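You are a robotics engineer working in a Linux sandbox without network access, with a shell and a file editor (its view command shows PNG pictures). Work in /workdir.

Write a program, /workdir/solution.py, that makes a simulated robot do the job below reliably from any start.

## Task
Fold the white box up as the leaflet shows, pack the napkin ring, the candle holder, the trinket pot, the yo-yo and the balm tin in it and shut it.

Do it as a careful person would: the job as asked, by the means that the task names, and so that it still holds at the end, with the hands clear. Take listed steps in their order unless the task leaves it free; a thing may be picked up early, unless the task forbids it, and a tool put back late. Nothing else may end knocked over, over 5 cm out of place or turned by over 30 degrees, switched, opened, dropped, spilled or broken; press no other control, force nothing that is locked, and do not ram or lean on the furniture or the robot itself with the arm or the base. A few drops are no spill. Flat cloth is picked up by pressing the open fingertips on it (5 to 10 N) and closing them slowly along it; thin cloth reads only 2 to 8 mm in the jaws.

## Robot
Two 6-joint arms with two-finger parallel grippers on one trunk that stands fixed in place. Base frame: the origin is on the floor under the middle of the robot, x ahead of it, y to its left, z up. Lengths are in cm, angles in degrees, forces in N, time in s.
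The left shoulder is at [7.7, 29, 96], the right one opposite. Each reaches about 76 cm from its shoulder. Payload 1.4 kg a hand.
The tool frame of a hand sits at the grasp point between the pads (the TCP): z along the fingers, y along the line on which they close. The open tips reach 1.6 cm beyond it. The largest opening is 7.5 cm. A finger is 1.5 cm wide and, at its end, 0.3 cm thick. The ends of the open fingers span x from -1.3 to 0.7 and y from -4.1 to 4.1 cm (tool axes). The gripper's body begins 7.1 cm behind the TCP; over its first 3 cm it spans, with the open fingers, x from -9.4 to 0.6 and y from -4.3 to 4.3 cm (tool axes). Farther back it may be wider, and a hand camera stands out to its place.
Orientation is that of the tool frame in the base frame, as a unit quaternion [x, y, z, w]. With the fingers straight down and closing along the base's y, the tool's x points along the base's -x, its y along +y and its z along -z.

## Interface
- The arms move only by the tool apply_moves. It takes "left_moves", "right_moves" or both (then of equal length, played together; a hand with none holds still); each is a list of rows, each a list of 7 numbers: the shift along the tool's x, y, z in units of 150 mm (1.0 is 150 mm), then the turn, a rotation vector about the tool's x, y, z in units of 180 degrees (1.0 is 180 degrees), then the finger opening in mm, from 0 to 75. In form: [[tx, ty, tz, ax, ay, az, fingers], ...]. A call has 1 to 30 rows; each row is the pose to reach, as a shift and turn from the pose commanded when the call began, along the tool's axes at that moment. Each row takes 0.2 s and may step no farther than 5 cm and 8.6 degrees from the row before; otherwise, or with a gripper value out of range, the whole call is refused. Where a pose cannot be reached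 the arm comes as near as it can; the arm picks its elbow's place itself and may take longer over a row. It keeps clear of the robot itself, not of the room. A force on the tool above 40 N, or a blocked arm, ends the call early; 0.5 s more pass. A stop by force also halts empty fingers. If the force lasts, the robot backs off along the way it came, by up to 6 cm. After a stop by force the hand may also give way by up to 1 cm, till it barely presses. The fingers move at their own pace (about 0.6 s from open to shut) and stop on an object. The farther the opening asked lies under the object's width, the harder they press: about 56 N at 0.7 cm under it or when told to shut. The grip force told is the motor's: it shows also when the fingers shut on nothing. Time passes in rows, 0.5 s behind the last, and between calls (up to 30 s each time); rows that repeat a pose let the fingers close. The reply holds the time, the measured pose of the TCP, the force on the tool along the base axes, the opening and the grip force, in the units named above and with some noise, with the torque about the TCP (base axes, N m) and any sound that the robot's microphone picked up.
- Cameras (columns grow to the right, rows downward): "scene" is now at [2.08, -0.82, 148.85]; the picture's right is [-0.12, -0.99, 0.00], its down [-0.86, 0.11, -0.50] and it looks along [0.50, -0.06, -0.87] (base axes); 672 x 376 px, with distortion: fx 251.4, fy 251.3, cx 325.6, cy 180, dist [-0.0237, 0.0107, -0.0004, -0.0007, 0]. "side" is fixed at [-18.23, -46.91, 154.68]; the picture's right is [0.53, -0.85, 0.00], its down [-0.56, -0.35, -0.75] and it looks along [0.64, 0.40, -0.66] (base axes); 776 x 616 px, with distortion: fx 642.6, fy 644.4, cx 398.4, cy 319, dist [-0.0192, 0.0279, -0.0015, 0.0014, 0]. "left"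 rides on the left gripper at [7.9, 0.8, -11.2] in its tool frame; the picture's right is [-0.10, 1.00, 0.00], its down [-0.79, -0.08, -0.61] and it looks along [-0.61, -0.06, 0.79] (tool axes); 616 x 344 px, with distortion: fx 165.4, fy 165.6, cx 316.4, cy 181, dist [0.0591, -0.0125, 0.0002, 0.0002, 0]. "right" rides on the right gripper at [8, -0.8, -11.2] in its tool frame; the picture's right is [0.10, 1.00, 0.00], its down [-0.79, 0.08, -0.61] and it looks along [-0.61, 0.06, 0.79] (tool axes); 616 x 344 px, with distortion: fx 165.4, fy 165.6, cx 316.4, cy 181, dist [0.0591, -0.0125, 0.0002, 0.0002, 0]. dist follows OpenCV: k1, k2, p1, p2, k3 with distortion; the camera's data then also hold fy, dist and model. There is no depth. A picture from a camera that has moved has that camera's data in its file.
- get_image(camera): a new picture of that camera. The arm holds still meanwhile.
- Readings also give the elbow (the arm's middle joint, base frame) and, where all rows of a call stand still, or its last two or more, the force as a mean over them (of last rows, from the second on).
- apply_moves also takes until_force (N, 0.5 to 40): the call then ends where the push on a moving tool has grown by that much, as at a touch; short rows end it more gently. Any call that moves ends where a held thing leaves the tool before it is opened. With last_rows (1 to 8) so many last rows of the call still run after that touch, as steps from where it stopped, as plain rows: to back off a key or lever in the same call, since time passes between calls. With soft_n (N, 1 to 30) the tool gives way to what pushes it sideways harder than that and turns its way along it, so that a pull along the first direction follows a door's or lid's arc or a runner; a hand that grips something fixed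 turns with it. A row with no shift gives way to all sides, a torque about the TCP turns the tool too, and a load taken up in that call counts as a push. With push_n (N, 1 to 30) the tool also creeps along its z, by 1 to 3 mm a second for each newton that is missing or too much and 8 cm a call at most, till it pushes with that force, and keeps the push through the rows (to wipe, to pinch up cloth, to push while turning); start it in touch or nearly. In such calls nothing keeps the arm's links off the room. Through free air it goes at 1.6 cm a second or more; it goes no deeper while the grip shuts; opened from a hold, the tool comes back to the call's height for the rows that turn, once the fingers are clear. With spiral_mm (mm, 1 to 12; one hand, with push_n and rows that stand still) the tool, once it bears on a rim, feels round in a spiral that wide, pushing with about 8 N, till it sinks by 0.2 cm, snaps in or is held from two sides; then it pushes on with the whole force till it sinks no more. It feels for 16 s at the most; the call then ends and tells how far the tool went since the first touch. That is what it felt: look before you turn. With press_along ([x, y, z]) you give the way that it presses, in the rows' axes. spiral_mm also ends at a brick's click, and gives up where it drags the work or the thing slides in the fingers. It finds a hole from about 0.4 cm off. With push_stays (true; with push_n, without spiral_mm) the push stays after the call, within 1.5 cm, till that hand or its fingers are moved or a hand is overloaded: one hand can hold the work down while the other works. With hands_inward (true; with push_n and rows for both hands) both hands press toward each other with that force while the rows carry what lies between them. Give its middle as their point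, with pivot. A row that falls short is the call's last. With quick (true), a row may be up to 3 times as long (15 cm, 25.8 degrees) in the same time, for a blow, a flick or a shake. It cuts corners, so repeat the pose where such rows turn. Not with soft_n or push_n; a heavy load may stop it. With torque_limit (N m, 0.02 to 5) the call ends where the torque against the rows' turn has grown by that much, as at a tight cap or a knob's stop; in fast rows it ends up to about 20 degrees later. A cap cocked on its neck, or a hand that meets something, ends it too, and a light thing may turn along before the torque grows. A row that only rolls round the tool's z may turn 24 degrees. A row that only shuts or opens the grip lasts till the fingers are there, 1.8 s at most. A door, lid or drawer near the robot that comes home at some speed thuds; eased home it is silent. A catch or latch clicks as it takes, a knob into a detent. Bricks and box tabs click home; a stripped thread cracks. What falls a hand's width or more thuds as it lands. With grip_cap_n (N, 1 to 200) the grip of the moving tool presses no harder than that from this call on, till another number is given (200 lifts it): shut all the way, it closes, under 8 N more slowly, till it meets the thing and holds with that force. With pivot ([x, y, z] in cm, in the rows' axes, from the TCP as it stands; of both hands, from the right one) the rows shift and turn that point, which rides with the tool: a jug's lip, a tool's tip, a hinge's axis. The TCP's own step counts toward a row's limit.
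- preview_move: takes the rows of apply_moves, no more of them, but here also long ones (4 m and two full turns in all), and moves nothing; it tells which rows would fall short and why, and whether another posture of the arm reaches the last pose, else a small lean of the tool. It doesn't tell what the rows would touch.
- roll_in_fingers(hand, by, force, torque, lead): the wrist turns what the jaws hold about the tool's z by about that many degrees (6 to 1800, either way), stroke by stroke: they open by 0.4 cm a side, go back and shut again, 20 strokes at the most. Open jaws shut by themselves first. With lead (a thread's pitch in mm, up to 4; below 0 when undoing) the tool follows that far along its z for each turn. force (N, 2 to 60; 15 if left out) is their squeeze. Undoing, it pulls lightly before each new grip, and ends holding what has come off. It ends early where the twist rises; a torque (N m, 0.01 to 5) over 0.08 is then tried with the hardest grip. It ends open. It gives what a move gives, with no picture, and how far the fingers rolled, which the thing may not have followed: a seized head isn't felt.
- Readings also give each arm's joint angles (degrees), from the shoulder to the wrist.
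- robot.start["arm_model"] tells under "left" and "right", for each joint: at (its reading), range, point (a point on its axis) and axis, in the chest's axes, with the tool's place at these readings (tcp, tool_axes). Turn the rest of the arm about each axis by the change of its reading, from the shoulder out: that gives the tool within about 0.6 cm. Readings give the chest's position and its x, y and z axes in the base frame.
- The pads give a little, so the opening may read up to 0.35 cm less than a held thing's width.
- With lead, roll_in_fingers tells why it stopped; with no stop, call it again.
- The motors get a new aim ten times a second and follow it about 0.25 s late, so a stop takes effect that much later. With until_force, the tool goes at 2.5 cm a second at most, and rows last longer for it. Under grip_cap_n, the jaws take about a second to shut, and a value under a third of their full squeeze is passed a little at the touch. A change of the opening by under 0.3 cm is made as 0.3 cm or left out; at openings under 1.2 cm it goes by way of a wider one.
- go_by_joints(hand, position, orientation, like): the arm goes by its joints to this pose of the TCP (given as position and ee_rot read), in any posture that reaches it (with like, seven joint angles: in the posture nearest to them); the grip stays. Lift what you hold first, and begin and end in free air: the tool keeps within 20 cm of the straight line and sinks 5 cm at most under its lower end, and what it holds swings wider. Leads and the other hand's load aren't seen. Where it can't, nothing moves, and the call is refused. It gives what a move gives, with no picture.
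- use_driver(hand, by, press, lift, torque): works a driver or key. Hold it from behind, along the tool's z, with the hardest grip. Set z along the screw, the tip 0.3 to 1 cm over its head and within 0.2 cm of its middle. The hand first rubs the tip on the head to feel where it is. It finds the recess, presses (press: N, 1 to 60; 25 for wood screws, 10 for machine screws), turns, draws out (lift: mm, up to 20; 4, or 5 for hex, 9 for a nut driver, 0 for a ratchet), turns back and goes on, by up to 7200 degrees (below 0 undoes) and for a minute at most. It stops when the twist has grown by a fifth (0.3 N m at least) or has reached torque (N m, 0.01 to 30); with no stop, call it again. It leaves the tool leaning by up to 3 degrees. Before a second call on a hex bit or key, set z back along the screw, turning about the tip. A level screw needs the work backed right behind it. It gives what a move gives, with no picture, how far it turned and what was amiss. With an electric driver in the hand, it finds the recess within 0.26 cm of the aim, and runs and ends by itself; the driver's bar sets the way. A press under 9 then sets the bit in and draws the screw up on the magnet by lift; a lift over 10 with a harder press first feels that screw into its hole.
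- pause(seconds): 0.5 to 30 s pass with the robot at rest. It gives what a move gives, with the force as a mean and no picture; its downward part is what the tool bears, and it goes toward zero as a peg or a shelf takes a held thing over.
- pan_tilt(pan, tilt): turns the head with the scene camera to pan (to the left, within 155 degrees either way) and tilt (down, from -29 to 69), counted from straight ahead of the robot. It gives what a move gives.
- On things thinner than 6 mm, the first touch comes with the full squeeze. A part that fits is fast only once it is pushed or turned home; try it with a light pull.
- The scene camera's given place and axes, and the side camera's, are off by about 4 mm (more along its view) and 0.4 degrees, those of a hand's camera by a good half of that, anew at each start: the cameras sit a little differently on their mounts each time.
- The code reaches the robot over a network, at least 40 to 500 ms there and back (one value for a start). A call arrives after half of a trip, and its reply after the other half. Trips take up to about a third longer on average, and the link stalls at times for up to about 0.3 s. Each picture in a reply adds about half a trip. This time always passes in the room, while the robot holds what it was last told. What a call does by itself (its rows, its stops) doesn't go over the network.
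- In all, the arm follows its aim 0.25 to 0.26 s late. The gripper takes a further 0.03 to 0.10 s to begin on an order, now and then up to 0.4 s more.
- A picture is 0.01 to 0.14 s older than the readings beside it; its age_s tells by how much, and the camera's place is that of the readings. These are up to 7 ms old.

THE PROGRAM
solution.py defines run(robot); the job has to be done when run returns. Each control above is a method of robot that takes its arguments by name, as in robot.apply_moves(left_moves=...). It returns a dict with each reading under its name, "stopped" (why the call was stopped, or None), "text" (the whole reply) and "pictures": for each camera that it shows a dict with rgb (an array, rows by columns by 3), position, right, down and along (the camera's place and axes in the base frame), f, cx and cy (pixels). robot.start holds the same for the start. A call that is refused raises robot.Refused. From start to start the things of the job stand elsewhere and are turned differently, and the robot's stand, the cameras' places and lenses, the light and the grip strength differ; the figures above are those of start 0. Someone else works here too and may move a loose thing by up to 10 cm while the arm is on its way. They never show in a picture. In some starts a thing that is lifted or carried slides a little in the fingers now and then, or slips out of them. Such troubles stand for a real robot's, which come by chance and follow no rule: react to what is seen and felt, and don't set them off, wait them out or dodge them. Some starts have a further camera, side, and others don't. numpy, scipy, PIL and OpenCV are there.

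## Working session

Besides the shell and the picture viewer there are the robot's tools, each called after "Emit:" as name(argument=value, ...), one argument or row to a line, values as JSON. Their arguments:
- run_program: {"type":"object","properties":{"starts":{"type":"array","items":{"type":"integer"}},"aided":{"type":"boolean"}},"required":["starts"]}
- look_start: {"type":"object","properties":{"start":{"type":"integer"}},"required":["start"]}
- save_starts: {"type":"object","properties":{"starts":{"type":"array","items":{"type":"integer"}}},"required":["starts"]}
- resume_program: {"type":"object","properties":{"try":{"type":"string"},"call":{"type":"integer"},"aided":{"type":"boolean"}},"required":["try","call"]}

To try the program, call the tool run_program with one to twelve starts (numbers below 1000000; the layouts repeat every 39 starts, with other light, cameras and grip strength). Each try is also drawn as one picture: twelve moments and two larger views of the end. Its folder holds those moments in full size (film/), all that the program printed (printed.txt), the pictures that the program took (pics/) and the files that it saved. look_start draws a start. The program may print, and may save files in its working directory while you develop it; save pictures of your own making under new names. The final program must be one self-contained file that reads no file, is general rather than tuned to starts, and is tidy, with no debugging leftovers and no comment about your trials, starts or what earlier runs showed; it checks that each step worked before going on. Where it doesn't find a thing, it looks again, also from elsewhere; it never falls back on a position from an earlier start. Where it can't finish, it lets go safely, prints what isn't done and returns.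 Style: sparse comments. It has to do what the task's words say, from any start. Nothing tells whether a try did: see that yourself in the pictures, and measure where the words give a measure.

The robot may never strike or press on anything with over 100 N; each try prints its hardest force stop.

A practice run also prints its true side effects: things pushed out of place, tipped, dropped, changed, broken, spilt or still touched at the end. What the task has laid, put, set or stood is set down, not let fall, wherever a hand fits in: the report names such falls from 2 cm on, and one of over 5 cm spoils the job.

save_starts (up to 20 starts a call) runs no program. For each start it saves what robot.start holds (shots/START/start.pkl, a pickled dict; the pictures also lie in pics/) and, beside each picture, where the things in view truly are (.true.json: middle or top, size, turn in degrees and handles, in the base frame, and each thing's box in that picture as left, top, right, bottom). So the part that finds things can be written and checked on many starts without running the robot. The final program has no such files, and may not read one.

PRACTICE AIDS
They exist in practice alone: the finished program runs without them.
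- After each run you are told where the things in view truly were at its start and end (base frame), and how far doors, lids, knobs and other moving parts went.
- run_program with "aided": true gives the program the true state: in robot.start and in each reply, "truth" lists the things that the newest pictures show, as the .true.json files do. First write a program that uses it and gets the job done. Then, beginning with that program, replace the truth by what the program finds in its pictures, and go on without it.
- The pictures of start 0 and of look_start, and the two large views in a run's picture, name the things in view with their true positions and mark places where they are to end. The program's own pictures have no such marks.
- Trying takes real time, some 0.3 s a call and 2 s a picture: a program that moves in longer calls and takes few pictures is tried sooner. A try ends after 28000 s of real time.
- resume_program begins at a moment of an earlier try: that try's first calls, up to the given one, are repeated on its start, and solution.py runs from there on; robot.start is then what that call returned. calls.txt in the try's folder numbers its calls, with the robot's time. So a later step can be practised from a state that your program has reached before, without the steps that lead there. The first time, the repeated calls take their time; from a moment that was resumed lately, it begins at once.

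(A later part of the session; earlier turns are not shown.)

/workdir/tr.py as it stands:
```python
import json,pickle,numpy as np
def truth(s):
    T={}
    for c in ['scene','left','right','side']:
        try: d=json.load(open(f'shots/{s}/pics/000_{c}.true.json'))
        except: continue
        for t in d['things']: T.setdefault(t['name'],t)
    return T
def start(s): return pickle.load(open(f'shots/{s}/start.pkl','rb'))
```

```bash
cd /workdir; cat > lib0.py <<'E'
import numpy as np, pickle, time
from scipy.spatial.transform import Rotation as Rot, Slerp
def down(yaw=0., ):
    return Rot.from_euler('z',yaw,degrees=True).as_matrix()@np.diag([-1.,1,-1])
class Bot:
    def __init__(s,robot):
        s.r=robot; s.last=robot.start
        s.cmd={h:(np.array(robot.start[h+'_position'],float),Rot.from_quat(robot.start[h+'_ee_rot']).as_matrix()) for h in('left','right')}
        s.g={h:75. for h in('left','right')}
    def pose(s,h): return np.array(s.last[h+'_position'],float),Rot.from_quat(s.last[h+'_ee_rot']).as_matrix()
    def go(s,h,p=None,R=None,g=None,step=3.,hold=0,**kw):
        p0,R0=s.cmd[h]
        p=p0 if p is None else np.array(p,float); R=R0 if R is None else R
        if g is not None: s.g[h]=g
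        rv=Rot.from_matrix(R0.T@R).as_rotvec(); d=R0.T@(p-p0)
        n=int(max(1,np.ceil(np.linalg.norm(d)/step),np.ceil(np.degrees(np.linalg.norm(rv))/8)))
        if n+hold>30:
            s.go(h,(p+p0)/2,R0@Rot.from_rotvec(rv/2).as_matrix(),step=step,**kw); return s.go(h,p,R,step=step,hold=hold,**kw)
        rows=[list(d*k/n/15)+list(rv*k/n/np.pi)+[s.g[h]] for k in list(range(1,n+1))+[n]*hold]
        s.last=s.r.apply_moves(**{h+'_moves':rows},**kw); s.cmd[h]=(p,R)
        return s.last
E
cat lib0.py > solution.py; cat >> solution.py <<'E'
def run(robot):
    b=Bot(robot); print([m for m in dir(robot) if not m.startswith('_')])
    print(robot.start.keys())
    T={t['name']:t for t in robot.start['truth']}
    print(list(T))
    c=np.array(T['white box']['centre'])
    t=time.time()
    r=b.go('left',[35,62,100],down(0)); print(r['text'],list(r['pictures']),r.keys(),time.time()-t)
    r=robot.pan_tilt(pan=20,tilt=55); print(r['text'],list(r['pictures']),time.time()-t)
    r=robot.get_image(camera='scene'); print(r['text'],list(r['pictures']),time.time()-t)
    print(len(r['truth']),[x['name'] for x in r['truth']])
    Rl=Rot.from_euler('y',-15,degrees=True).as_matrix()@down(0)
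    r=b.go('left',[c[0]+8,c[1]-4,92],Rl); print(r['text'])
    r=robot.get_image(camera='left')
    Rl=Rot.from_euler('y',38,degrees=True).as_matrix()@down(0)
    r=b.go('left',[c[0]-8,c[1]+5,90],Rl); print(r['text'])
    r=robot.get_image(camera='left')
    r=robot.get_image(camera='side')
    r=b.go('left',g=0,hold=4); print(r['text'])
    r=robot.get_image(camera='left')
    r=robot.get_image(camera='side')
    print(robot.preview_move(left_moves=[[0,0,0.5,0,0,0,0],[0,0,4.5,0,0,0,0]]))
E
```

```text
(no output)
```

Emit:
run_program(
  starts=[18],
  aided=true,
)

```text
start 18: the program ran to its end; ended at 18 s after 12 calls; force stops 0; side effects: none; picture: runs/003_start18/film.png
truly, at the start (base frame, cm): white box middle [43.2, 14.3, 74.1], turned 0.0 degrees; napkin ring middle [43.9, -11.1, 75.0], turned 19.0 degrees; white box inside top [43.2, 14.5, 74.3], turned 0.0 degrees; candle holder middle [39.9, -19.8, 75.0], turned 83.0 degrees; trinket pot middle [32.2, -21.1, 75.1], turned 50.0 degrees; yo-yo middle [50.5, -20.5, 75.1], turned 174.0 degrees; balm tin middle [53.4, -11.1, 74.9], turned 50.0 degrees; white box left front ear middle [32.9, 3.9, 74.1], turned to -0.0 degrees (shut 90.0, open 0.0); white box left side middle [33.0, 14.4, 74.1], turned to -0.0 degrees (shut 90.0, open 0.0); white box front wall middle [43.1, 3.8, 74.1], turned to -0.0 degrees (shut 90.0, open 0.0); white box wall top middle [43.1, 1.0, 74.1], turned to -0.0 degrees (shut 90.0, open 0.0); white box inner wall middle [43.1, -1.9, 74.1], turned to -0.0 degrees (shut 90.0, open 0.0); white box left back ear middle [33.0, 24.8, 74.1], turned to 0.0 degrees (shut 90.0, open 0.0); white box back wall middle [43.2, 24.8, 74.1], turned to -0.0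 degrees (shut 90.0, open 0.0); white box right front ear middle [53.3, 3.8, 74.1], turned to -0.0 degrees (shut 90.0, open 0.0); white box right side middle [53.4, 14.3, 74.1], turned to -0.0 degrees (shut 90.0, open 0.0)
truly, at the end (base frame, cm): white box middle [43.2, 14.3, 74.1], turned 0.0 degrees; napkin ring middle [43.9, -11.1, 75.0], turned 19.0 degrees; white box inside top [43.2, 14.5, 74.3], turned 0.0 degrees; candle holder middle [39.9, -19.8, 75.0], turned 83.0 degrees; trinket pot middle [32.2, -21.1, 75.1], turned 50.0 degrees; yo-yo middle [50.5, -20.5, 75.1], turned 174.0 degrees; balm tin middle [53.4, -11.1, 74.9], turned 50.0 degrees; white box front wall middle [43.1, 3.8, 74.1], turned to -0.0 degrees (shut 90.0, open 0.0); white box wall top middle [43.1, 1.0, 74.1], turned to -0.0 degrees (shut 90.0, open 0.0); white box right front ear middle [53.3, 3.8, 74.1], turned to -0.0 degrees (shut 90.0, open 0.0); white box inner wall middle [43.1, -1.9, 74.1], turned to -0.0 degrees (shut 90.0, open 0.0); white box right side middle [53.4, 14.3, 74.1], turned to -0.0 degrees (shut 90.0, open 0.0); white box left front ear middle [32.9, 3.9, 74.1], turned to -0.0 degrees (shut 90.0, open 0.0); white box left side middle [33.0, 14.4, 74.1], turned to -0.0 degrees (shut 90.0, open 0.0); white box back wall middle [43.2, 24.8, 74.1], turned to -0.0 degrees (shut 90.0, open 0.0); white box right back ear middle [53.4, 24.7, 74.1], turned to 0.0 degrees (shut 90.0, open 0.0)
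truly, parts that move: white box left front ear turns from 90 (shut) to 0 (open) degrees: -0 at the start, -0 to -0 on the way, -0 at the end; white box left side turns from 90 (shut) to 0 (open) degrees: -0 at the start, -0 to -0 on the way, -0 at the end; white box front wall turns from 90 (shut) to 0 (open) degrees: -0 at the start, -0 to -0 on the way, -0 at the end; white box wall top turns from 90 (shut) to 0 (open) degrees: -0 at the start, -0 to -0 on the way, -0 at the end; white box inner wall turns from 90 (shut) to 0 (open) degrees: -0 at the start, -0 to -0 on the way, -0 at the end; white box left back ear turns from 90 (shut) to 0 (open) degrees: 0 at the start, 0 to 0 on the way, 0 at the end; white box back wall turns from 90 (shut) to 0 (open) degrees: -0 at the start, -0 to -0 on the way, -0 at the end; white box right front ear turns from 90 (shut) to 0 (open) degrees: -0 at the start, -0 to -0 on the way, -0 at the end
top_z': [74.0, 74.3]}, {'name': 'napkin ring', 'centre': [43.9, -11.1, 75.0], 'size': [4.6, 4.6, 2.0], 'yaw': 19.0, 'tilt': 0, 'foot_top_z': [74.0, 76.0]}, {'name': 'white box inside', 'top': [43.2, 14.5, 74.3], 'size': [12.6, 12.1], 'yaw': 0.0}, {'name': 'candle holder', 'centre': [39.9, -19.8, 75.0], 'size': [5.4, 5.4, 2.1], 'yaw': 83.0, 'tilt': 0, 'foot_top_z': [74.0, 76.1]}, {'name': 'trinket pot', 'centre': [32.2, -21.1, 75.1], 'size': [4.4, 4.4, 2.2], 'yaw': 50.0, 'tilt': 0, 'foot_top_z': [74.0, 76.2]}, {'name': 'yo-yo', 'centre': [50.5, -20.5, 75.1], 'size': [5.0, 5.0, 2.2], 'yaw': 174.0, 'tilt': 0, 'foot_top_z': [74.0, 76.2]}, {'name': 'balm tin', 'centre': [53.4, -11.1, 74.9], 'size': [4.8, 4.8, 1.9], 'yaw': 50.0, 'tilt': 0, 'foot_top_z': [74.0, 75.9]}, {'name': 'white box front wall', 'centre': [43.1, 3.8, 74.1], 'moves': 'turns',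 'axis': [-1.0, 0.0, 0.0], 'pivot': [43.1, 6.4, 74.1], 'now': -0.0, 'shut_open': [90.0, 0.0]}, {'name': 'white box wall top', 'centre': [43.1, 1.0, 74.1], 'moves': 'turns', 'axis': [-1.0, 0.0, 0.0], 'pivot': [43.1, 1.3, 74.1], 'now': -0.0, 'shut_open': [90.0, 0.0]}, {'name': 'white box right front ear', 'centre': [53.3, 3.8, 74.1], 'handles': [[52.9, 1.5, 74.1]], 'moves': 'turns', 'axis': [-1.0, 0.0, 0.0], 'pivot': [53.4, 6.7, 74.1], 'now': -0.0, 'shut_open': [90.0, 0.0]}, {'name': 'white box inner wall', 'centre': [43.1, -1.9, 74.1], 'handles': [[43.1, -3.6, 74.1]], 'moves': 'turns', 'axis': [-1.0, 0.0, 0.0], 'pivot': [43.1, 0.6, 74.1], 'now': -0.0, 'shut_open': [90.0, 0.0]}, {'name': 'white box right side', 'centre': [53.4, 14.3, 74.1], 'moves': 'turns', 'axis': [0.0, -1.0, 0.0], 'pivot': [50.8, 14.3, 74.1], 'now': -0.0, 'shut_open': [90.0, 0.0]}, {'name': 'white box left front ear', 'centre': [32.9, 3.9, 74.1], 'handles': [[33.9, 1.6, 74.1]], 'moves': 'turns', 'axis': [-1.0, 0.0, 0.0], 'pivot': [32.9, 6.8, 74.1], 'now': -0.0, 'shut_open': [90.0, 0.0]}, {'name': 'white box left side', 'centre': [33.0, 14.4, 74.1], 'moves': 'turns', 'axis': [0.0, 1.0, 0.0], 'pivot': [35.5, 14.4, 74.1], 'now': -0.0, 'shut_open': [90.0, 0.0]}, {'name': 'white box back wall', 'centre': [43.2, 24.8, 74.1], 'moves': 'turns', 'axis': [1.0, 0.0, 0.0], 'pivot': [43.2, 22.2, 74.1], 'now': -0.0, 'shut_open': [90.0, 0.0]}, {'name': 'white box right back ear', 'centre': [53.4, 24.7, 74.1], 'handles': [[53.0, 26.9, 74.1]], 'moves': 'turns', 'axis': [1.0, 0.0, 0.0], 'pivot': [53.5, 21.9, 74.1], 'now': 0.0, 'shut_open': [90.0, 0.0]}], 'pictures': {}}
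```

```bash
cd /workdir; ls -R runs/003_start18; cut -c1-600 runs/003_start18/printed.txt | head -120; cat runs/003_start18/calls.txt | cut -c1-200
```

```text
runs/003_start18:
calls.txt
film
film.png
pics
printed.txt
solution.py

runs/003_start18/film:
00_0s.png
01_0s.png
02_6s.png
03_6s.png
04_6s.png
05_6s.png
06_11s.png
07_11s.png
08_17s.png
09_17s.png
10_18s.png
11_18s.png

runs/003_start18/pics:
000_left.json
000_left.png
000_right.json
000_right.png
000_scene.json
000_scene.png
000_side.json
000_side.png
004_scene.json
004_scene.png
006_left.json
006_left.png
009_left.json
009_left.png
010_side.json
010_side.png
012_left.json
012_left.png
014_side.json
014_side.png
['Refused', 'start']
dict_keys(['stopped', 'text', 'time_s', 'left_position', 'left_ee_rot', 'left_wrist_force', 'left_torque', 'left_width', 'left_finger_force', 'left_joint angles', 'left_elbow', 'right_position', 'right_ee_rot', 'right_wrist_force', 'right_torque', 'right_width', 'right_finger_force', 'right_joint angles', 'right_elbow', 'chest position', 'chest axes', 'head pan, tilt', 'truth', 'pictures', 'arm_model'])
['white box', 'napkin ring', 'white box inside', 'candle holder', 'trinket pot', 'yo-yo', 'balm tin', 'white box left front ear', 'white box left side', 'white box front wall', 'white box wall top', 'white box inner wall', 'white box left back ear', 'white box back wall', 'white box right front ear', 'white box right side']
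time_s: 4.2
left_position: [34.5, 54.61, 99.39]
left_ee_rot: [-0.004, 1.0, 0.005, 0.004]
left_wrist_force: [-5.8, -4.7, -2.4]
left_torque: [0.04, -0.03, 0.03]
left_width: 7.49
left_finger_force: 0.1
left_joint angles: [-36.7, 32.3, 0.0, 59.7, 87.3, 90.2, -36.3]
left_elbow: [18.91, 39.6, 118.31]
left hand out of reach, approached as far as the arm can: row 17 (row 17: joint 4 at its end (1 is at the shoulder); short by 2.1 cm and 0.0 degrees)
right_position: [22.94, -49.42, 101.34]
right_ee_rot: [0.004, 1.0, -0.005, -0.001]
right_wrist_force: [-0.3, -0.6, -0.8]
right_torque: [-0.02, -0.01, 0.03]
right_width: 7.49
right_finger_force: 0.1
right_joint angles: [-42.1, 3.7, 0.0, 93.2, 82.8, 90.5, -41.6]
right_elbow: [8.79, -32.5, 122.29]
left joints allow a turn about the tool's z of: [80.0, -10.0]
chest position: [-0.0, 0.01, 96.01]
chest axes: [[1.0, 0.0, 0.0], [0.0, 1.0, 0.0], [0.0, 0.0, 1.0]]
head pan, tilt: [-0.1, 61.4] [] dict_keys(['stopped', 'text', 'time_s', 'left_position', 'left_ee_rot', 'left_wrist_force', 'left_torque', 'left_width', 'left_finger_force', 'left_joint angles', 'left_elbow', 'left hand out of reach, approached as far as the arm can', 'right_position', 'right_ee_rot', 'right_wrist_force', 'right_torque', 'right_width', 'right_finger_force', 'right_joint angles', 'right_elbow', "left joints allow a turn about the tool's z of", 'chest position', 'chest axes', 'head pan, tilt', 'truth', 'pictures']) 3.291271686553955
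time_s: 5.8
left_position: [34.5, 54.63, 99.4]
left_ee_rot: [-0.004, 1.0, 0.004, 0.004]
left_wrist_force: [-4.5, -4.7, -2.6]
left_torque: [0.06, -0.01, 0.05]
left_width: 7.49
left_finger_force: 0.0
left_joint angles: [-36.8, 32.5, 0.0, 59.4, 87.5, 90.2, -36.4]
left_elbow: [19.0, 39.69, 118.32]
right_position: [22.94, -49.42, 101.34]
right_ee_rot: [0.004, 1.0, -0.005, -0.001]
right_wrist_force: [0.2, 0.1, 0.0]
right_torque: [-0.02, 0.02, 0.01]
right_width: 7.49
right_finger_force: 0.1
right_joint angles: [-42.1, 3.7, 0.0, 93.2, 82.8, 90.5, -41.6]
right_elbow: [8.79, -32.5, 122.29]
chest position: [-0.0, 0.01, 96.01]
chest axes: [[1.0, 0.0, 0.0], [0.0, 1.0, 0.0], [0.0, 0.0, 1.0]]
head pan, tilt: [20.0, 54.9] [] 4.088099002838135
taken ['scene'] 5.222901105880737
15 ['white box', 'napkin ring', 'white box inside', 'candle holder', 'trinket pot', 'yo-yo', 'balm tin', 'white box lid flap', 'white box left lid wing', 'white box lid', 'white box right lid wing', 'white box left back ear', 'white box back wall', 'worn sleeve', 'white box right back ear']
time_s: 11.0
left_position: [50.15, 3.39, 90.8]
left_ee_rot: [0.008, 0.992, -0.003, 0.128]
left_wrist_force: [2.1, -1.2, -1.3]
left_torque: [-0.08, -0.03, -0.05]
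left_width: 7.49
left_finger_force: 0.0
left_joint angles: [31.0, 66.6, 0.0, 16.9, 83.6, 97.1, 29.3]
left_elbow: [28.49, 16.51, 106.5]
left hand out of reach, approached as far as the arm can: row 19 (row 19: joint 4 at its end (1 is at the shoulder); short by 1.1 cm and 0.0 degrees)
right_position: [22.94, -49.42, 101.34]
right_ee_rot: [0.004, 1.0, -0.005, -0.001]
right_wrist_force: [-0.4, -0.5, 0.4]
right_torque: [-0.02, -0.01, 0.02]
right_width: 7.49
right_finger_force: 0.1
right_joint angles: [-42.1, 3.7, 0.0, 93.2, 82.8, 90.5, -41.6]
right_elbow: [8.79, -32.5, 122.29]
left joints allow a turn about the tool's z of: [0.0, 0.0]
chest position: [-0.0, 0.01, 96.01]
chest axes: [[1.0, 0.0, 0.0], [0.0, 1.0, 0.0], [0.0, 0.0, 1.0]]
head pan, tilt: [20.0, 54.9]
time_s: 12.8
left_position: [47.38, 5.5, 90.67]
left_ee_rot: [-0.003, 0.999, 0.003, 0.051]
left_wrist_force: [3.4, -2.8, -0.7]
left_torque: [0.02, -0.03, 0.02]
left_width: 7.49
left_finger_force: 0.1
left_joint angles: [29.1, 63.9, 0.0, 22.8, 88.4, 93.1, 29.3]
left_elbow: [28.51, 17.49, 107.6]
left hand out of reach, approached as far as the arm can: row 2 (row 2: joint 4 at its end (1 is at the shoulder); short by 1.5 cm and 5.0 degrees)
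right_position: [22.94, -49.41, 101.34]
right_ee_rot: [0.003, 1.0, -0.005, -0.001]
right_wrist_force: [-0.1, -0.4, -0.1]
right_torque: [-0.01, -0.02, -0.04]
right_width: 7.49
right_finger_force: 0.1
right_joint angles: [-42.1, 3.7, 0.0, 93.2, 82.8, 90.5, -41.6]
right_elbow: [8.79, -32.5, 122.29]
left joints allow a turn about the tool's z of: [0.0, -90.0]
chest position: [-0.0, 0.01, 96.01]
chest axes: [[1.0, 0.0, 0.0], [0.0, 1.0, 0.0], [0.0, 0.0, 1.0]]
head pan, tilt: [20.0, 54.9]
time_s: 16.1
left_position: [47.18, 5.54, 90.84]
left_ee_rot: [-0.001, 0.999, -0.001, 0.05]
left_wrist_force: [-5.8, 2.8, -1.3]
left_mean force: [-2.71, 1.46, -0.74]
left_torque: [0.03, -0.08, 0.05]
left_width: 0.0
left_finger_force: 41.5
left_joint angles: [29.1, 61.9, 0.0, 26.3, 86.7, 92.7, 29.1]
left_elbow: [28.1, 17.69, 108.41]
right_position: [22.94, -49.42, 101.34]
right_ee_rot: [0.003, 1.0, -0.005, -0.001]
right_wrist_force: [-0.3, -0.9, 0.2]
right_mean force: [0.11, -0.02, 0.27]
right_torque: [0.01, -0.04, 0.04]
right_width: 7.49
right_finger_force: 0.0
right_joint angles: [-42.1, 3.7, 0.0, 93.2, 82.8, 90.5, -41.6]
right_elbow: [8.79, -32.5, 122.29]
left joints allow a turn about the tool's z of: [0.0, -90.0]
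chest position: [-0.0, 0.01, 96.01]
chest axes: [[1.0, 0.0, 0.0], [0.0, 1.0, 0.0], [0.0, 0.0, 1.0]]
head pan, tilt: [20.0, 54.9]
{'stopped': None, 'text': 'left hand would fall short: row 2 (row 2: the arm is stretched; short by 36.1 cm and 0.0 degrees; no clear posture reaches the last pose from here)', 'left hand would fall short': 'row 2 (row 2: the arm is stretched; short by 36.1 cm and 0.0 degrees; no clear posture reaches the last pose from here)', 'truth': [{'name': 'white box', 'centre': [43.2, 14.3, 74.1], 'size': [15.3, 15.8, 0.3], 'yaw': 0.0, 'tilt': 0, 'foot_top_z': [74.0, 74.3]}, {'name': 'napkin ring', 'centre': [43.9, -11.1, 75.0], 'size': [4.6, 4.6, 2.0], 'yaw': 19.0, 'tilt': 0, 'foot_top_z': [74.0, 76.0
1 4.2 s apply_moves
2 5.8 s pan_tilt
3 6.1 s get_image
4 11.0 s apply_moves
5 11.3 s get_image
6 12.8 s apply_moves
7 13.2 s get_image
8 13.7 s get_image
9 16.1 s apply_moves
10 16.6 s get_image
11 17.1 s get_image
12 17.7 s preview_move
```

View /workdir/runs/003_start18/film.png

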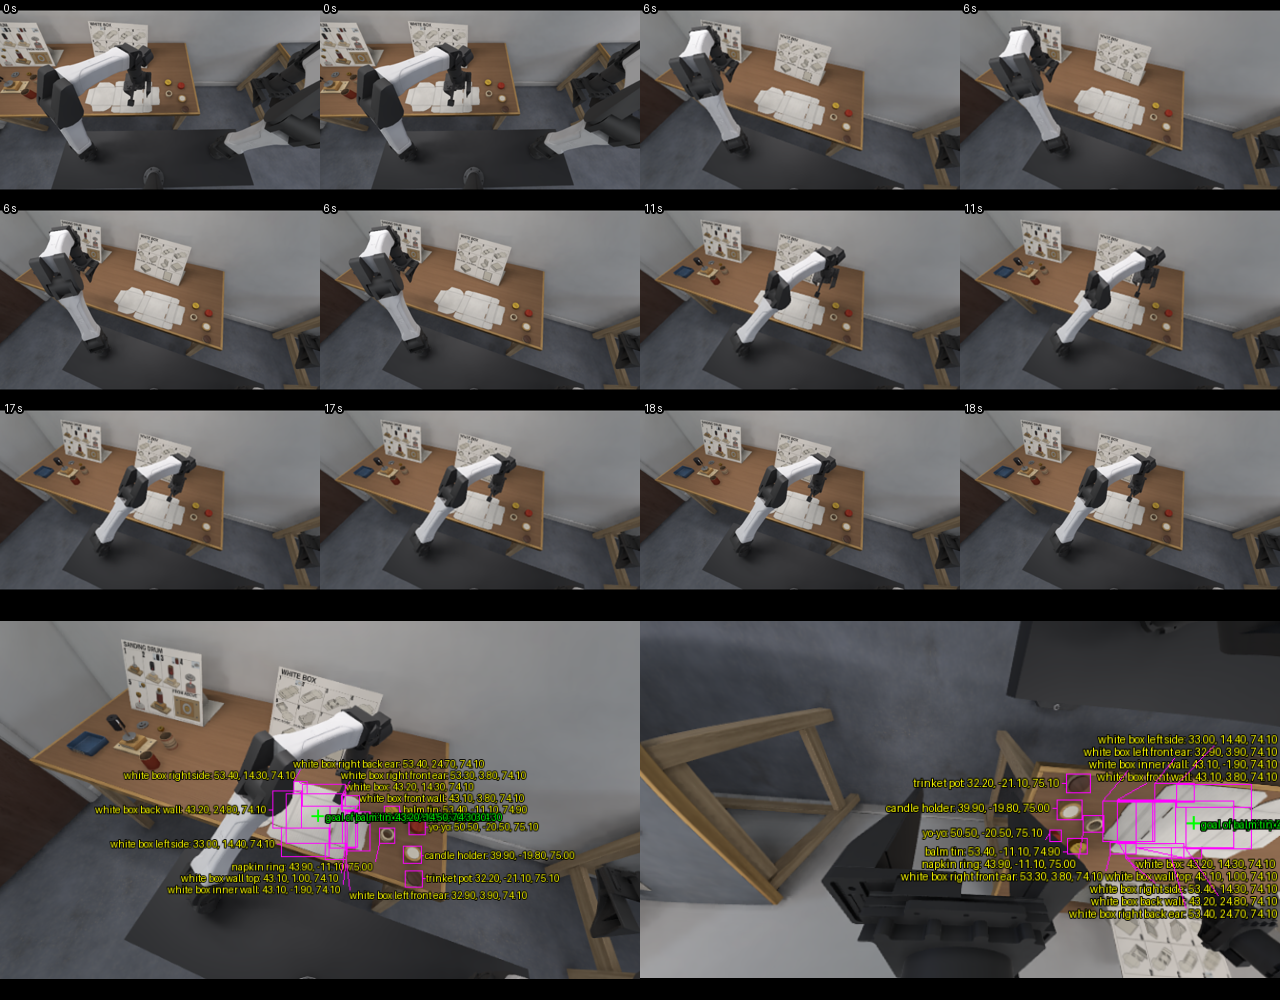

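```bash
cd /workdir; python3 -c "
from PIL import Image
d='runs/003_start18/pics/'
W=Image.new('RGB',(1600,1500))
W.paste(Image.open(d+'004_scene.png').crop((300,30,560,280)).resize((780,750),Image.LANCZOS),(0,0))
W.paste(Image.open(d+'014_side.png'),(800,0))
W.paste(Image.open(d+'006_left.png'),(0,760))
W.paste(Image.open(d+'009_left.png'),(800,760))
W.paste(Image.open(d+'012_left.png'),(0,1120))
W.save('v/a.png')
"; grep -o "'name': 'white box lid[^}]*}\|'name': 'white box right lid[^}]*}" runs/003_start18/printed.txt | sort -u
```

```text
(no output)
```

View /workdir/v/a.png

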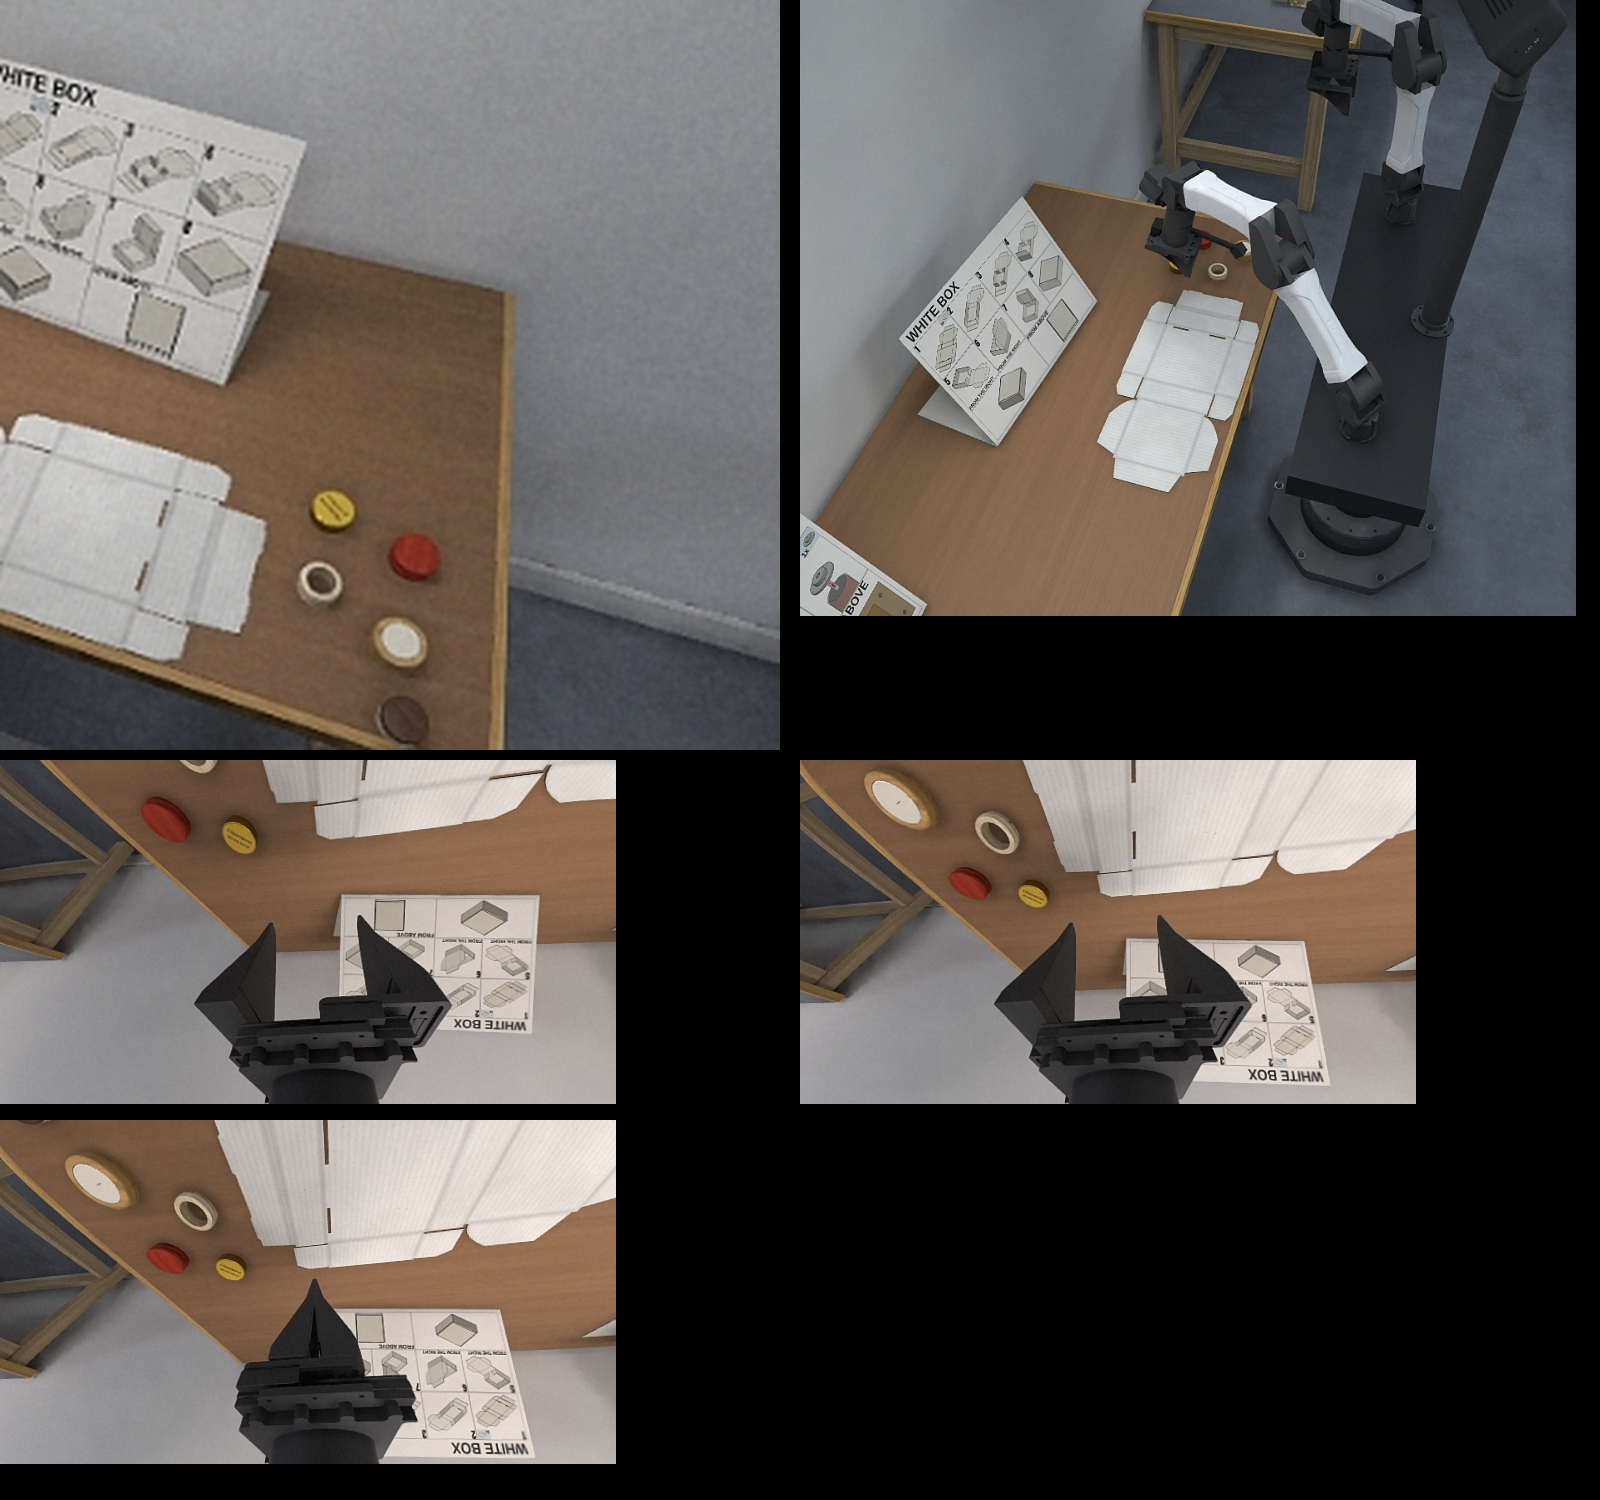

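```bash
cd /workdir; python3 -c "
from tr import *
from scipy.spatial.transform import Rotation as Rot
np.set_printoptions(precision=3,suppress=True,linewidth=150)
for s in [0,5,9]:
  for h in ['left','right']:
    m=start(s)['arm_model'][h]
    P=np.array(m['point']);A=np.array(m['axis']);q=np.array(m['at']);t=np.array(m['tcp']);T=np.array(m['tool_axes']).T
    ref=np.array([0,0,0,90,0,90,0.])
    for i in range(7):
        if i==2: continue
        R=Rot.from_rotvec(A[i]/np.linalg.norm(A[i])*np.radians(ref[i]-q[i])).as_matrix()
        P[i+1:]=(P[i+1:]-P[i])@R.T+P[i];A[i+1:]=A[i+1:]@R.T;t=R@(t-P[i])+P[i];T=R@T
    print(s,h);print(np.c_[P,A][[0,1,3,4,5,6]]);print(t,T.ravel())
"
cat > cam.py <<'E'
import numpy as np, cv2, json
from PIL import Image
def load(path):
    d=json.load(open(path[:-4]+'.json')); d={k:(np.array(v,float) if isinstance(v,list) else v) for k,v in d.items()}
    d['rgb']=np.array(Image.open(path).convert('RGB')); return d
def proj(c,P):
    X=(np.asarray(P,float)-c['position'])@np.array([c['right'],c['down'],c['along']]).T
    x,y=X[...,0]/X[...,2],X[...,1]/X[...,2]; k1,k2,p1,p2,k3=c['dist']; r=x*x+y*y; d=1+k1*r+k2*r*r+k3*r**3
    return np.stack([c['f']*(x*d+2*p1*x*y+p2*(r+2*x*x))+c['cx'],c['fy']*(y*d+p1*(r+2*y*y)+2*p2*x*y)+c['cy']],-1)
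def rect(c,o,ex,ey,xr,yr,k):
    xs=np.arange(xr[0],xr[1],1/k);ys=np.arange(yr[1],yr[0],-1/k)
    P=o+xs[None,:,None]*ex+ys[:,None,None]*ey
    uv=proj(c,P).astype(np.float32)
    return cv2.remap(c['rgb'],uv[...,0],uv[...,1],cv2.INTER_CUBIC)
E
python3 -c "
from cam import *; from tr import *
ims=[]
for s in [1,2,4]:
    T=truth(s);c=np.array(T['white box']['centre']);c[2]=74.3
    d=np.array(T['white box back wall']['centre'])-np.array(T['white box inner wall']['centre']);d[2]=0;ey=d/np.linalg.norm(d);ex=np.cross(ey,[0,0,1])
    im=rect(load(f'shots/{s}/pics/000_side.png'),c,ex,ey,(-15,15),(-21,35),22).copy()
    for x in range(-15,15,5): im[::3,(x+15)*22]=(255,0,0)
    for y in range(-20,35,5): im[(35-y)*22,::3]=(255,0,0)
    ims.append(im)
Image.fromarray(np.hstack(ims)).save('v/a.png')
"
```

```text
0 left
[[ 6.    30.    -4.09   0.     0.    -1.   ]
 [ 7.998 29.992  0.    -0.     1.     0.   ]
 [ 7.994 30.    26.404 -0.     1.     0.   ]
 [32.493 29.999 32.4   -0.     1.     0.   ]
 [39.89  30.002 36.359  0.     0.     1.   ]
 [43.424 30.008 32.407 -1.     0.    -0.   ]]
[56.519 30.002 28.002] [ 0.  0.  1. -0.  1. -0. -1. -0.  0.]
0 right
[[  6.    -30.     -4.09    0.      0.      1.   ]
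 [  8.004 -29.995   0.      0.      1.      0.   ]
 [  7.994 -29.996  26.398   0.      1.      0.   ]
 [ 32.496 -30.002  32.396   0.      1.      0.   ]
 [ 39.895 -30.003  36.352  -0.      0.     -1.   ]
 [ 43.427 -29.997  32.401   1.     -0.     -0.   ]]
[ 56.53  -29.999  27.999] [-0.  0.  1. -0.  1. -0. -1. -0. -0.]
5 left
[[ 6.    30.    -4.09   0.     0.    -1.   ]
 [ 7.998 29.998  0.     0.     1.     0.   ]
 [ 8.005 29.995 26.398  0.     1.     0.   ]
 [32.496 29.991 32.407  0.     1.     0.   ]
 [39.9   29.996 36.359 -0.     0.     1.   ]
 [43.427 29.993 32.408 -1.     0.    -0.   ]]
[56.535 29.993 28.012] [ 0.  0.  1. -0.  1. -0. -1. -0.  0.]
5 right
[[  6.    -30.     -4.09    0.      0.      1.   ]
 [  7.998 -30.004   0.      0.      1.      0.   ]
 [  8.001 -30.002  26.396   0.      1.     -0.   ]
 [ 32.502 -30.001  32.398   0.      1.     -0.   ]
 [ 39.902 -30.002  36.344  -0.      0.     -1.   ]
 [ 43.433 -29.999  32.394   1.      0.     -0.   ]]
[ 56.531 -30.005  27.995] [-0. -0.  1. -0.  1.  0. -1.  0. -0.]
9 left
[[ 6.    30.    -4.09   0.     0.    -1.   ]
 [ 7.996 30.001 -0.     0.     1.     0.   ]
 [ 7.998 29.994 26.4    0.     1.    -0.   ]
 [32.502 29.998 32.406  0.     1.    -0.   ]
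 [39.904 30.001 36.349 -0.     0.     1.   ]
 [43.433 30.004 32.403 -1.     0.    -0.   ]]
[56.534 30.003 28.006] [ 0.  0.  1. -0.  1. -0. -1. -0.  0.]
9 right
[[  6.    -30.     -4.09    0.      0.      1.   ]
 [  7.998 -29.993   0.     -0.      1.      0.   ]
 [  8.003 -29.995  26.398  -0.      1.     -0.   ]
 [ 32.499 -29.996  32.407  -0.      1.     -0.   ]
 [ 39.906 -29.996  36.355  -0.     -0.     -1.   ]
 [ 43.429 -29.994  32.407   1.      0.     -0.   ]]
[ 56.532 -30.001  28.004] [-0. -0.  1. -0.  1.  0. -1. -0. -0.]
```

View /workdir/v/a.png

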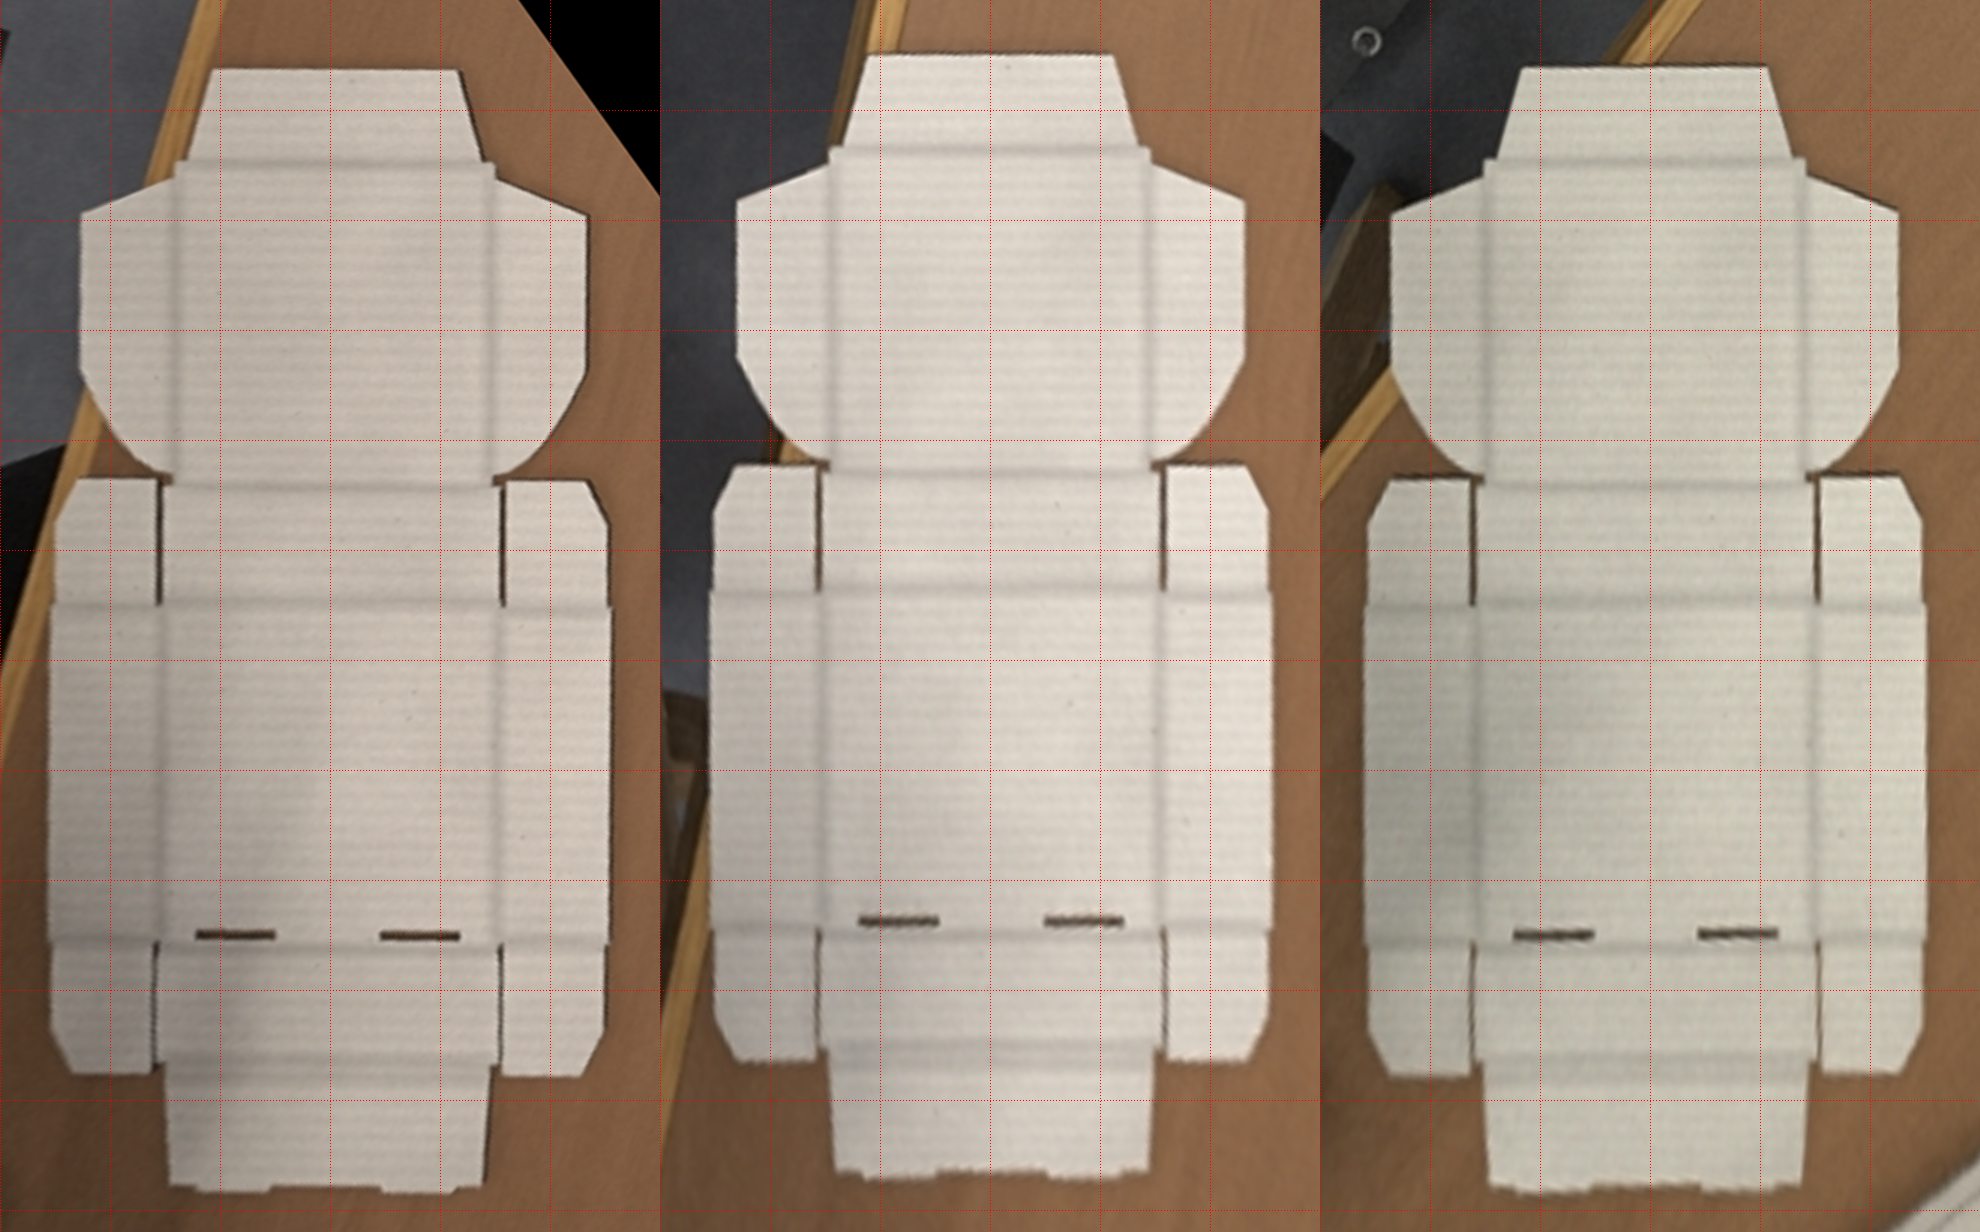

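```bash
cd /workdir; cat > kin.py <<'E'
import numpy as np
from scipy.spatial.transform import Rotation as Rot
SIDE={'left':1,'right':-1}
LIM=np.array([[-148,173],[-88,118],[2,175],[-88,88],[2,178],[-118,118.]])
def rot(axis,deg): 
    a=np.asarray(axis,float); return Rot.from_rotvec(a/np.linalg.norm(a)*np.radians(deg)).as_matrix()
def unit(v): v=np.asarray(v,float); return v/np.linalg.norm(v)
X,Y,Z=np.eye(3)
T0=np.array([[0,0,1.],[0,1,0],[-1,0,0]])
def fk(h,q,all=False):
    s=SIDE[h]; R=rot(Z,-s*q[0]); p=np.array([6,30.*s,96])+R@[2,0,0]; P=[p]
    R=R@rot(Y,q[1]); p=p+R@[0,0,26.4];P.append(p)
    R=R@rot(Y,q[2]-90); p=p+R@[24.5,0,6];P.append(p)
    R=R@rot(Y,q[3]); p=p+R@[7.4,0,0];P.append(p)
    R=R@rot(Z,s*(q[4]-90))@rot(X,-s*q[5]); p=p+R@[16.63,0,-4.4]
    return (p,R@T0,P) if all else (p,R@T0)
def ik(h,p,R):
    s=SIDE[h]; w=p-R@[4.4,0,16.63]-[6,30*s,96]
    a=np.arctan2(w[1],w[0]); M=rot(Z,-np.degrees(a))@R@T0.T
    q5=np.degrees(np.arcsin(np.clip(M[1,0],-1,1))); pit=np.arctan2(-M[2,0],M[0,0]); q6=np.degrees(np.arctan2(-M[1,2],M[1,1]))
    r=np.hypot(w[0],w[1])-2-7.4*np.cos(pit); z=w[2]+7.4*np.sin(pit); d=np.hypot(r,z); L=np.hypot(24.5,6)
    c=(26.4**2+d*d-L*L)/(2*26.4*d)
    if abs(c)>1: return None
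    q2=np.arctan2(r,z)-np.arccos(c)
    f=np.arctan2(26.4*np.cos(q2)-z,r-26.4*np.sin(q2))+np.arctan2(6,24.5)
    return np.array([-s*np.degrees(a),np.degrees(q2),np.degrees(f-q2)+90,np.degrees(pit-f),90+s*q5,-s*q6])
def margin(h,p,R):
    q=ik(h,np.asarray(p,float),R)
    return -99 if q is None else min((q-LIM[:,0]).min(),(LIM[:,1]-q).min())
def frame(z,y):
    z=unit(z); y=unit(np.asarray(y,float)-z*np.dot(y,z)); return np.c_[np.cross(y,z),y,z]
def down(yaw=0.): return rot(Z,yaw)@np.diag([-1.,1,-1])
E
python3 -c "
from kin import *; from tr import *
np.set_printoptions(precision=2,suppress=True,linewidth=170)
for s in [0,5]:
  st=start(s)
  for h in SIDE:
    q=np.array(st[h+'_joint angles'])[[0,1,3,4,5,6]]; p,R=fk(h,q); print(p,st[h+'_position'],q,ik(h,np.array(st[h+'_position']),Rot.from_quat(st[h+'_ee_rot']).as_matrix()))
print('max radius by tilt(out) and yaw')
for z in [75.6,80,86,92]:
  for yaw in [0,60,90,110]:
    out=[]
    for tilt in [-30,-15,0,15,30,45,60,75]:
        rs=[r for r in np.arange(10,80,.5) if margin('left',[6+r,30,z],rot(Y,-tilt)@down(yaw))>2]
        out.append((int(min(rs)),int(max(rs))) if rs else None)
    print(z,yaw,out)
"
```

```text
[31.37 11.91 99.15] [31.33, 11.92, 99.16] [31.5 16.6 82.8 80.2 90.3 30.9] [31.47 16.5  82.91 80.19 90.24 31.01]
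[ 32.46 -52.69  95.19] [32.49, -52.72, 95.21] [-36.2  24.4  81.2  73.9  90.4 -35.7] [-36.23  24.47  81.05  73.96  90.33 -35.78]
[ 30.86  13.25 100.11] [30.86, 13.27, 100.12] [30.  14.1 83.8 81.6 90.3 29.4] [29.95 14.08 83.8  81.63 90.28 29.49]
[ 27.05 -44.76 100.05] [27.05, -44.79, 100.08] [-29.9   5.4  94.4  80.7  90.5 -29.4] [-29.95   5.33  94.39  80.67  90.48 -29.49]
max radius by tilt(out) and yaw
75.6 0 [(10, 35), (10, 42), (10, 49), (12, 55), (19, 61), (25, 67), (32, 72), (47, 74)]
75.6 60 [(10, 36), (10, 44), (10, 51), (14, 57), (21, 63), (26, 68), (10, 72), (10, 74)]
75.6 90 [(10, 38), (10, 46), (10, 53), (16, 59), (23, 65), (27, 70), (10, 73), (10, 74)]
75.6 110 [(10, 39), (10, 48), (11, 54), (18, 61), (24, 66), (28, 71), (10, 74), (10, 74)]
80 0 [(10, 33), (10, 41), (10, 48), (10, 54), (16, 61), (24, 67), (30, 72), (43, 75)]
80 60 [(10, 34), (10, 43), (10, 50), (10, 56), (19, 63), (26, 68), (30, 73), (10, 75)]
80 90 [(10, 36), (10, 45), (10, 52), (13, 59), (21, 65), (28, 70), (10, 74), (10, 75)]
80 110 [(10, 37), (10, 46), (10, 54), (15, 60), (23, 66), (29, 71), (10, 74), (10, 75)]
86 0 [(10, 29), (10, 38), (10, 46), (10, 53), (10, 60), (13, 66), (28, 71), (33, 75)]
86 60 [(10, 30), (10, 40), (10, 49), (10, 55), (10, 62), (10, 68), (10, 73), (10, 76)]
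86 90 [(10, 31), (10, 42), (10, 51), (10, 57), (10, 64), (10, 69), (10, 74), (10, 76)]
86 110 [(10, 31), (10, 43), (10, 52), (10, 59), (10, 65), (10, 71), (10, 75), (10, 76)]
92 0 [(10, 22), (10, 33), (10, 43), (10, 51), (10, 58), (10, 64), (17, 70), (31, 75)]
92 60 [(10, 21), (10, 34), (10, 45), (10, 53), (10, 60), (10, 66), (13, 72), (14, 75)]
92 90 [(10, 20), (10, 36), (10, 47), (10, 55), (10, 62), (11, 68), (12, 73), (10, 76)]
92 110 [(10, 18), (10, 36), (10, 49), (10, 57), (10, 64), (12, 70), (10, 74), (10, 77)]
```

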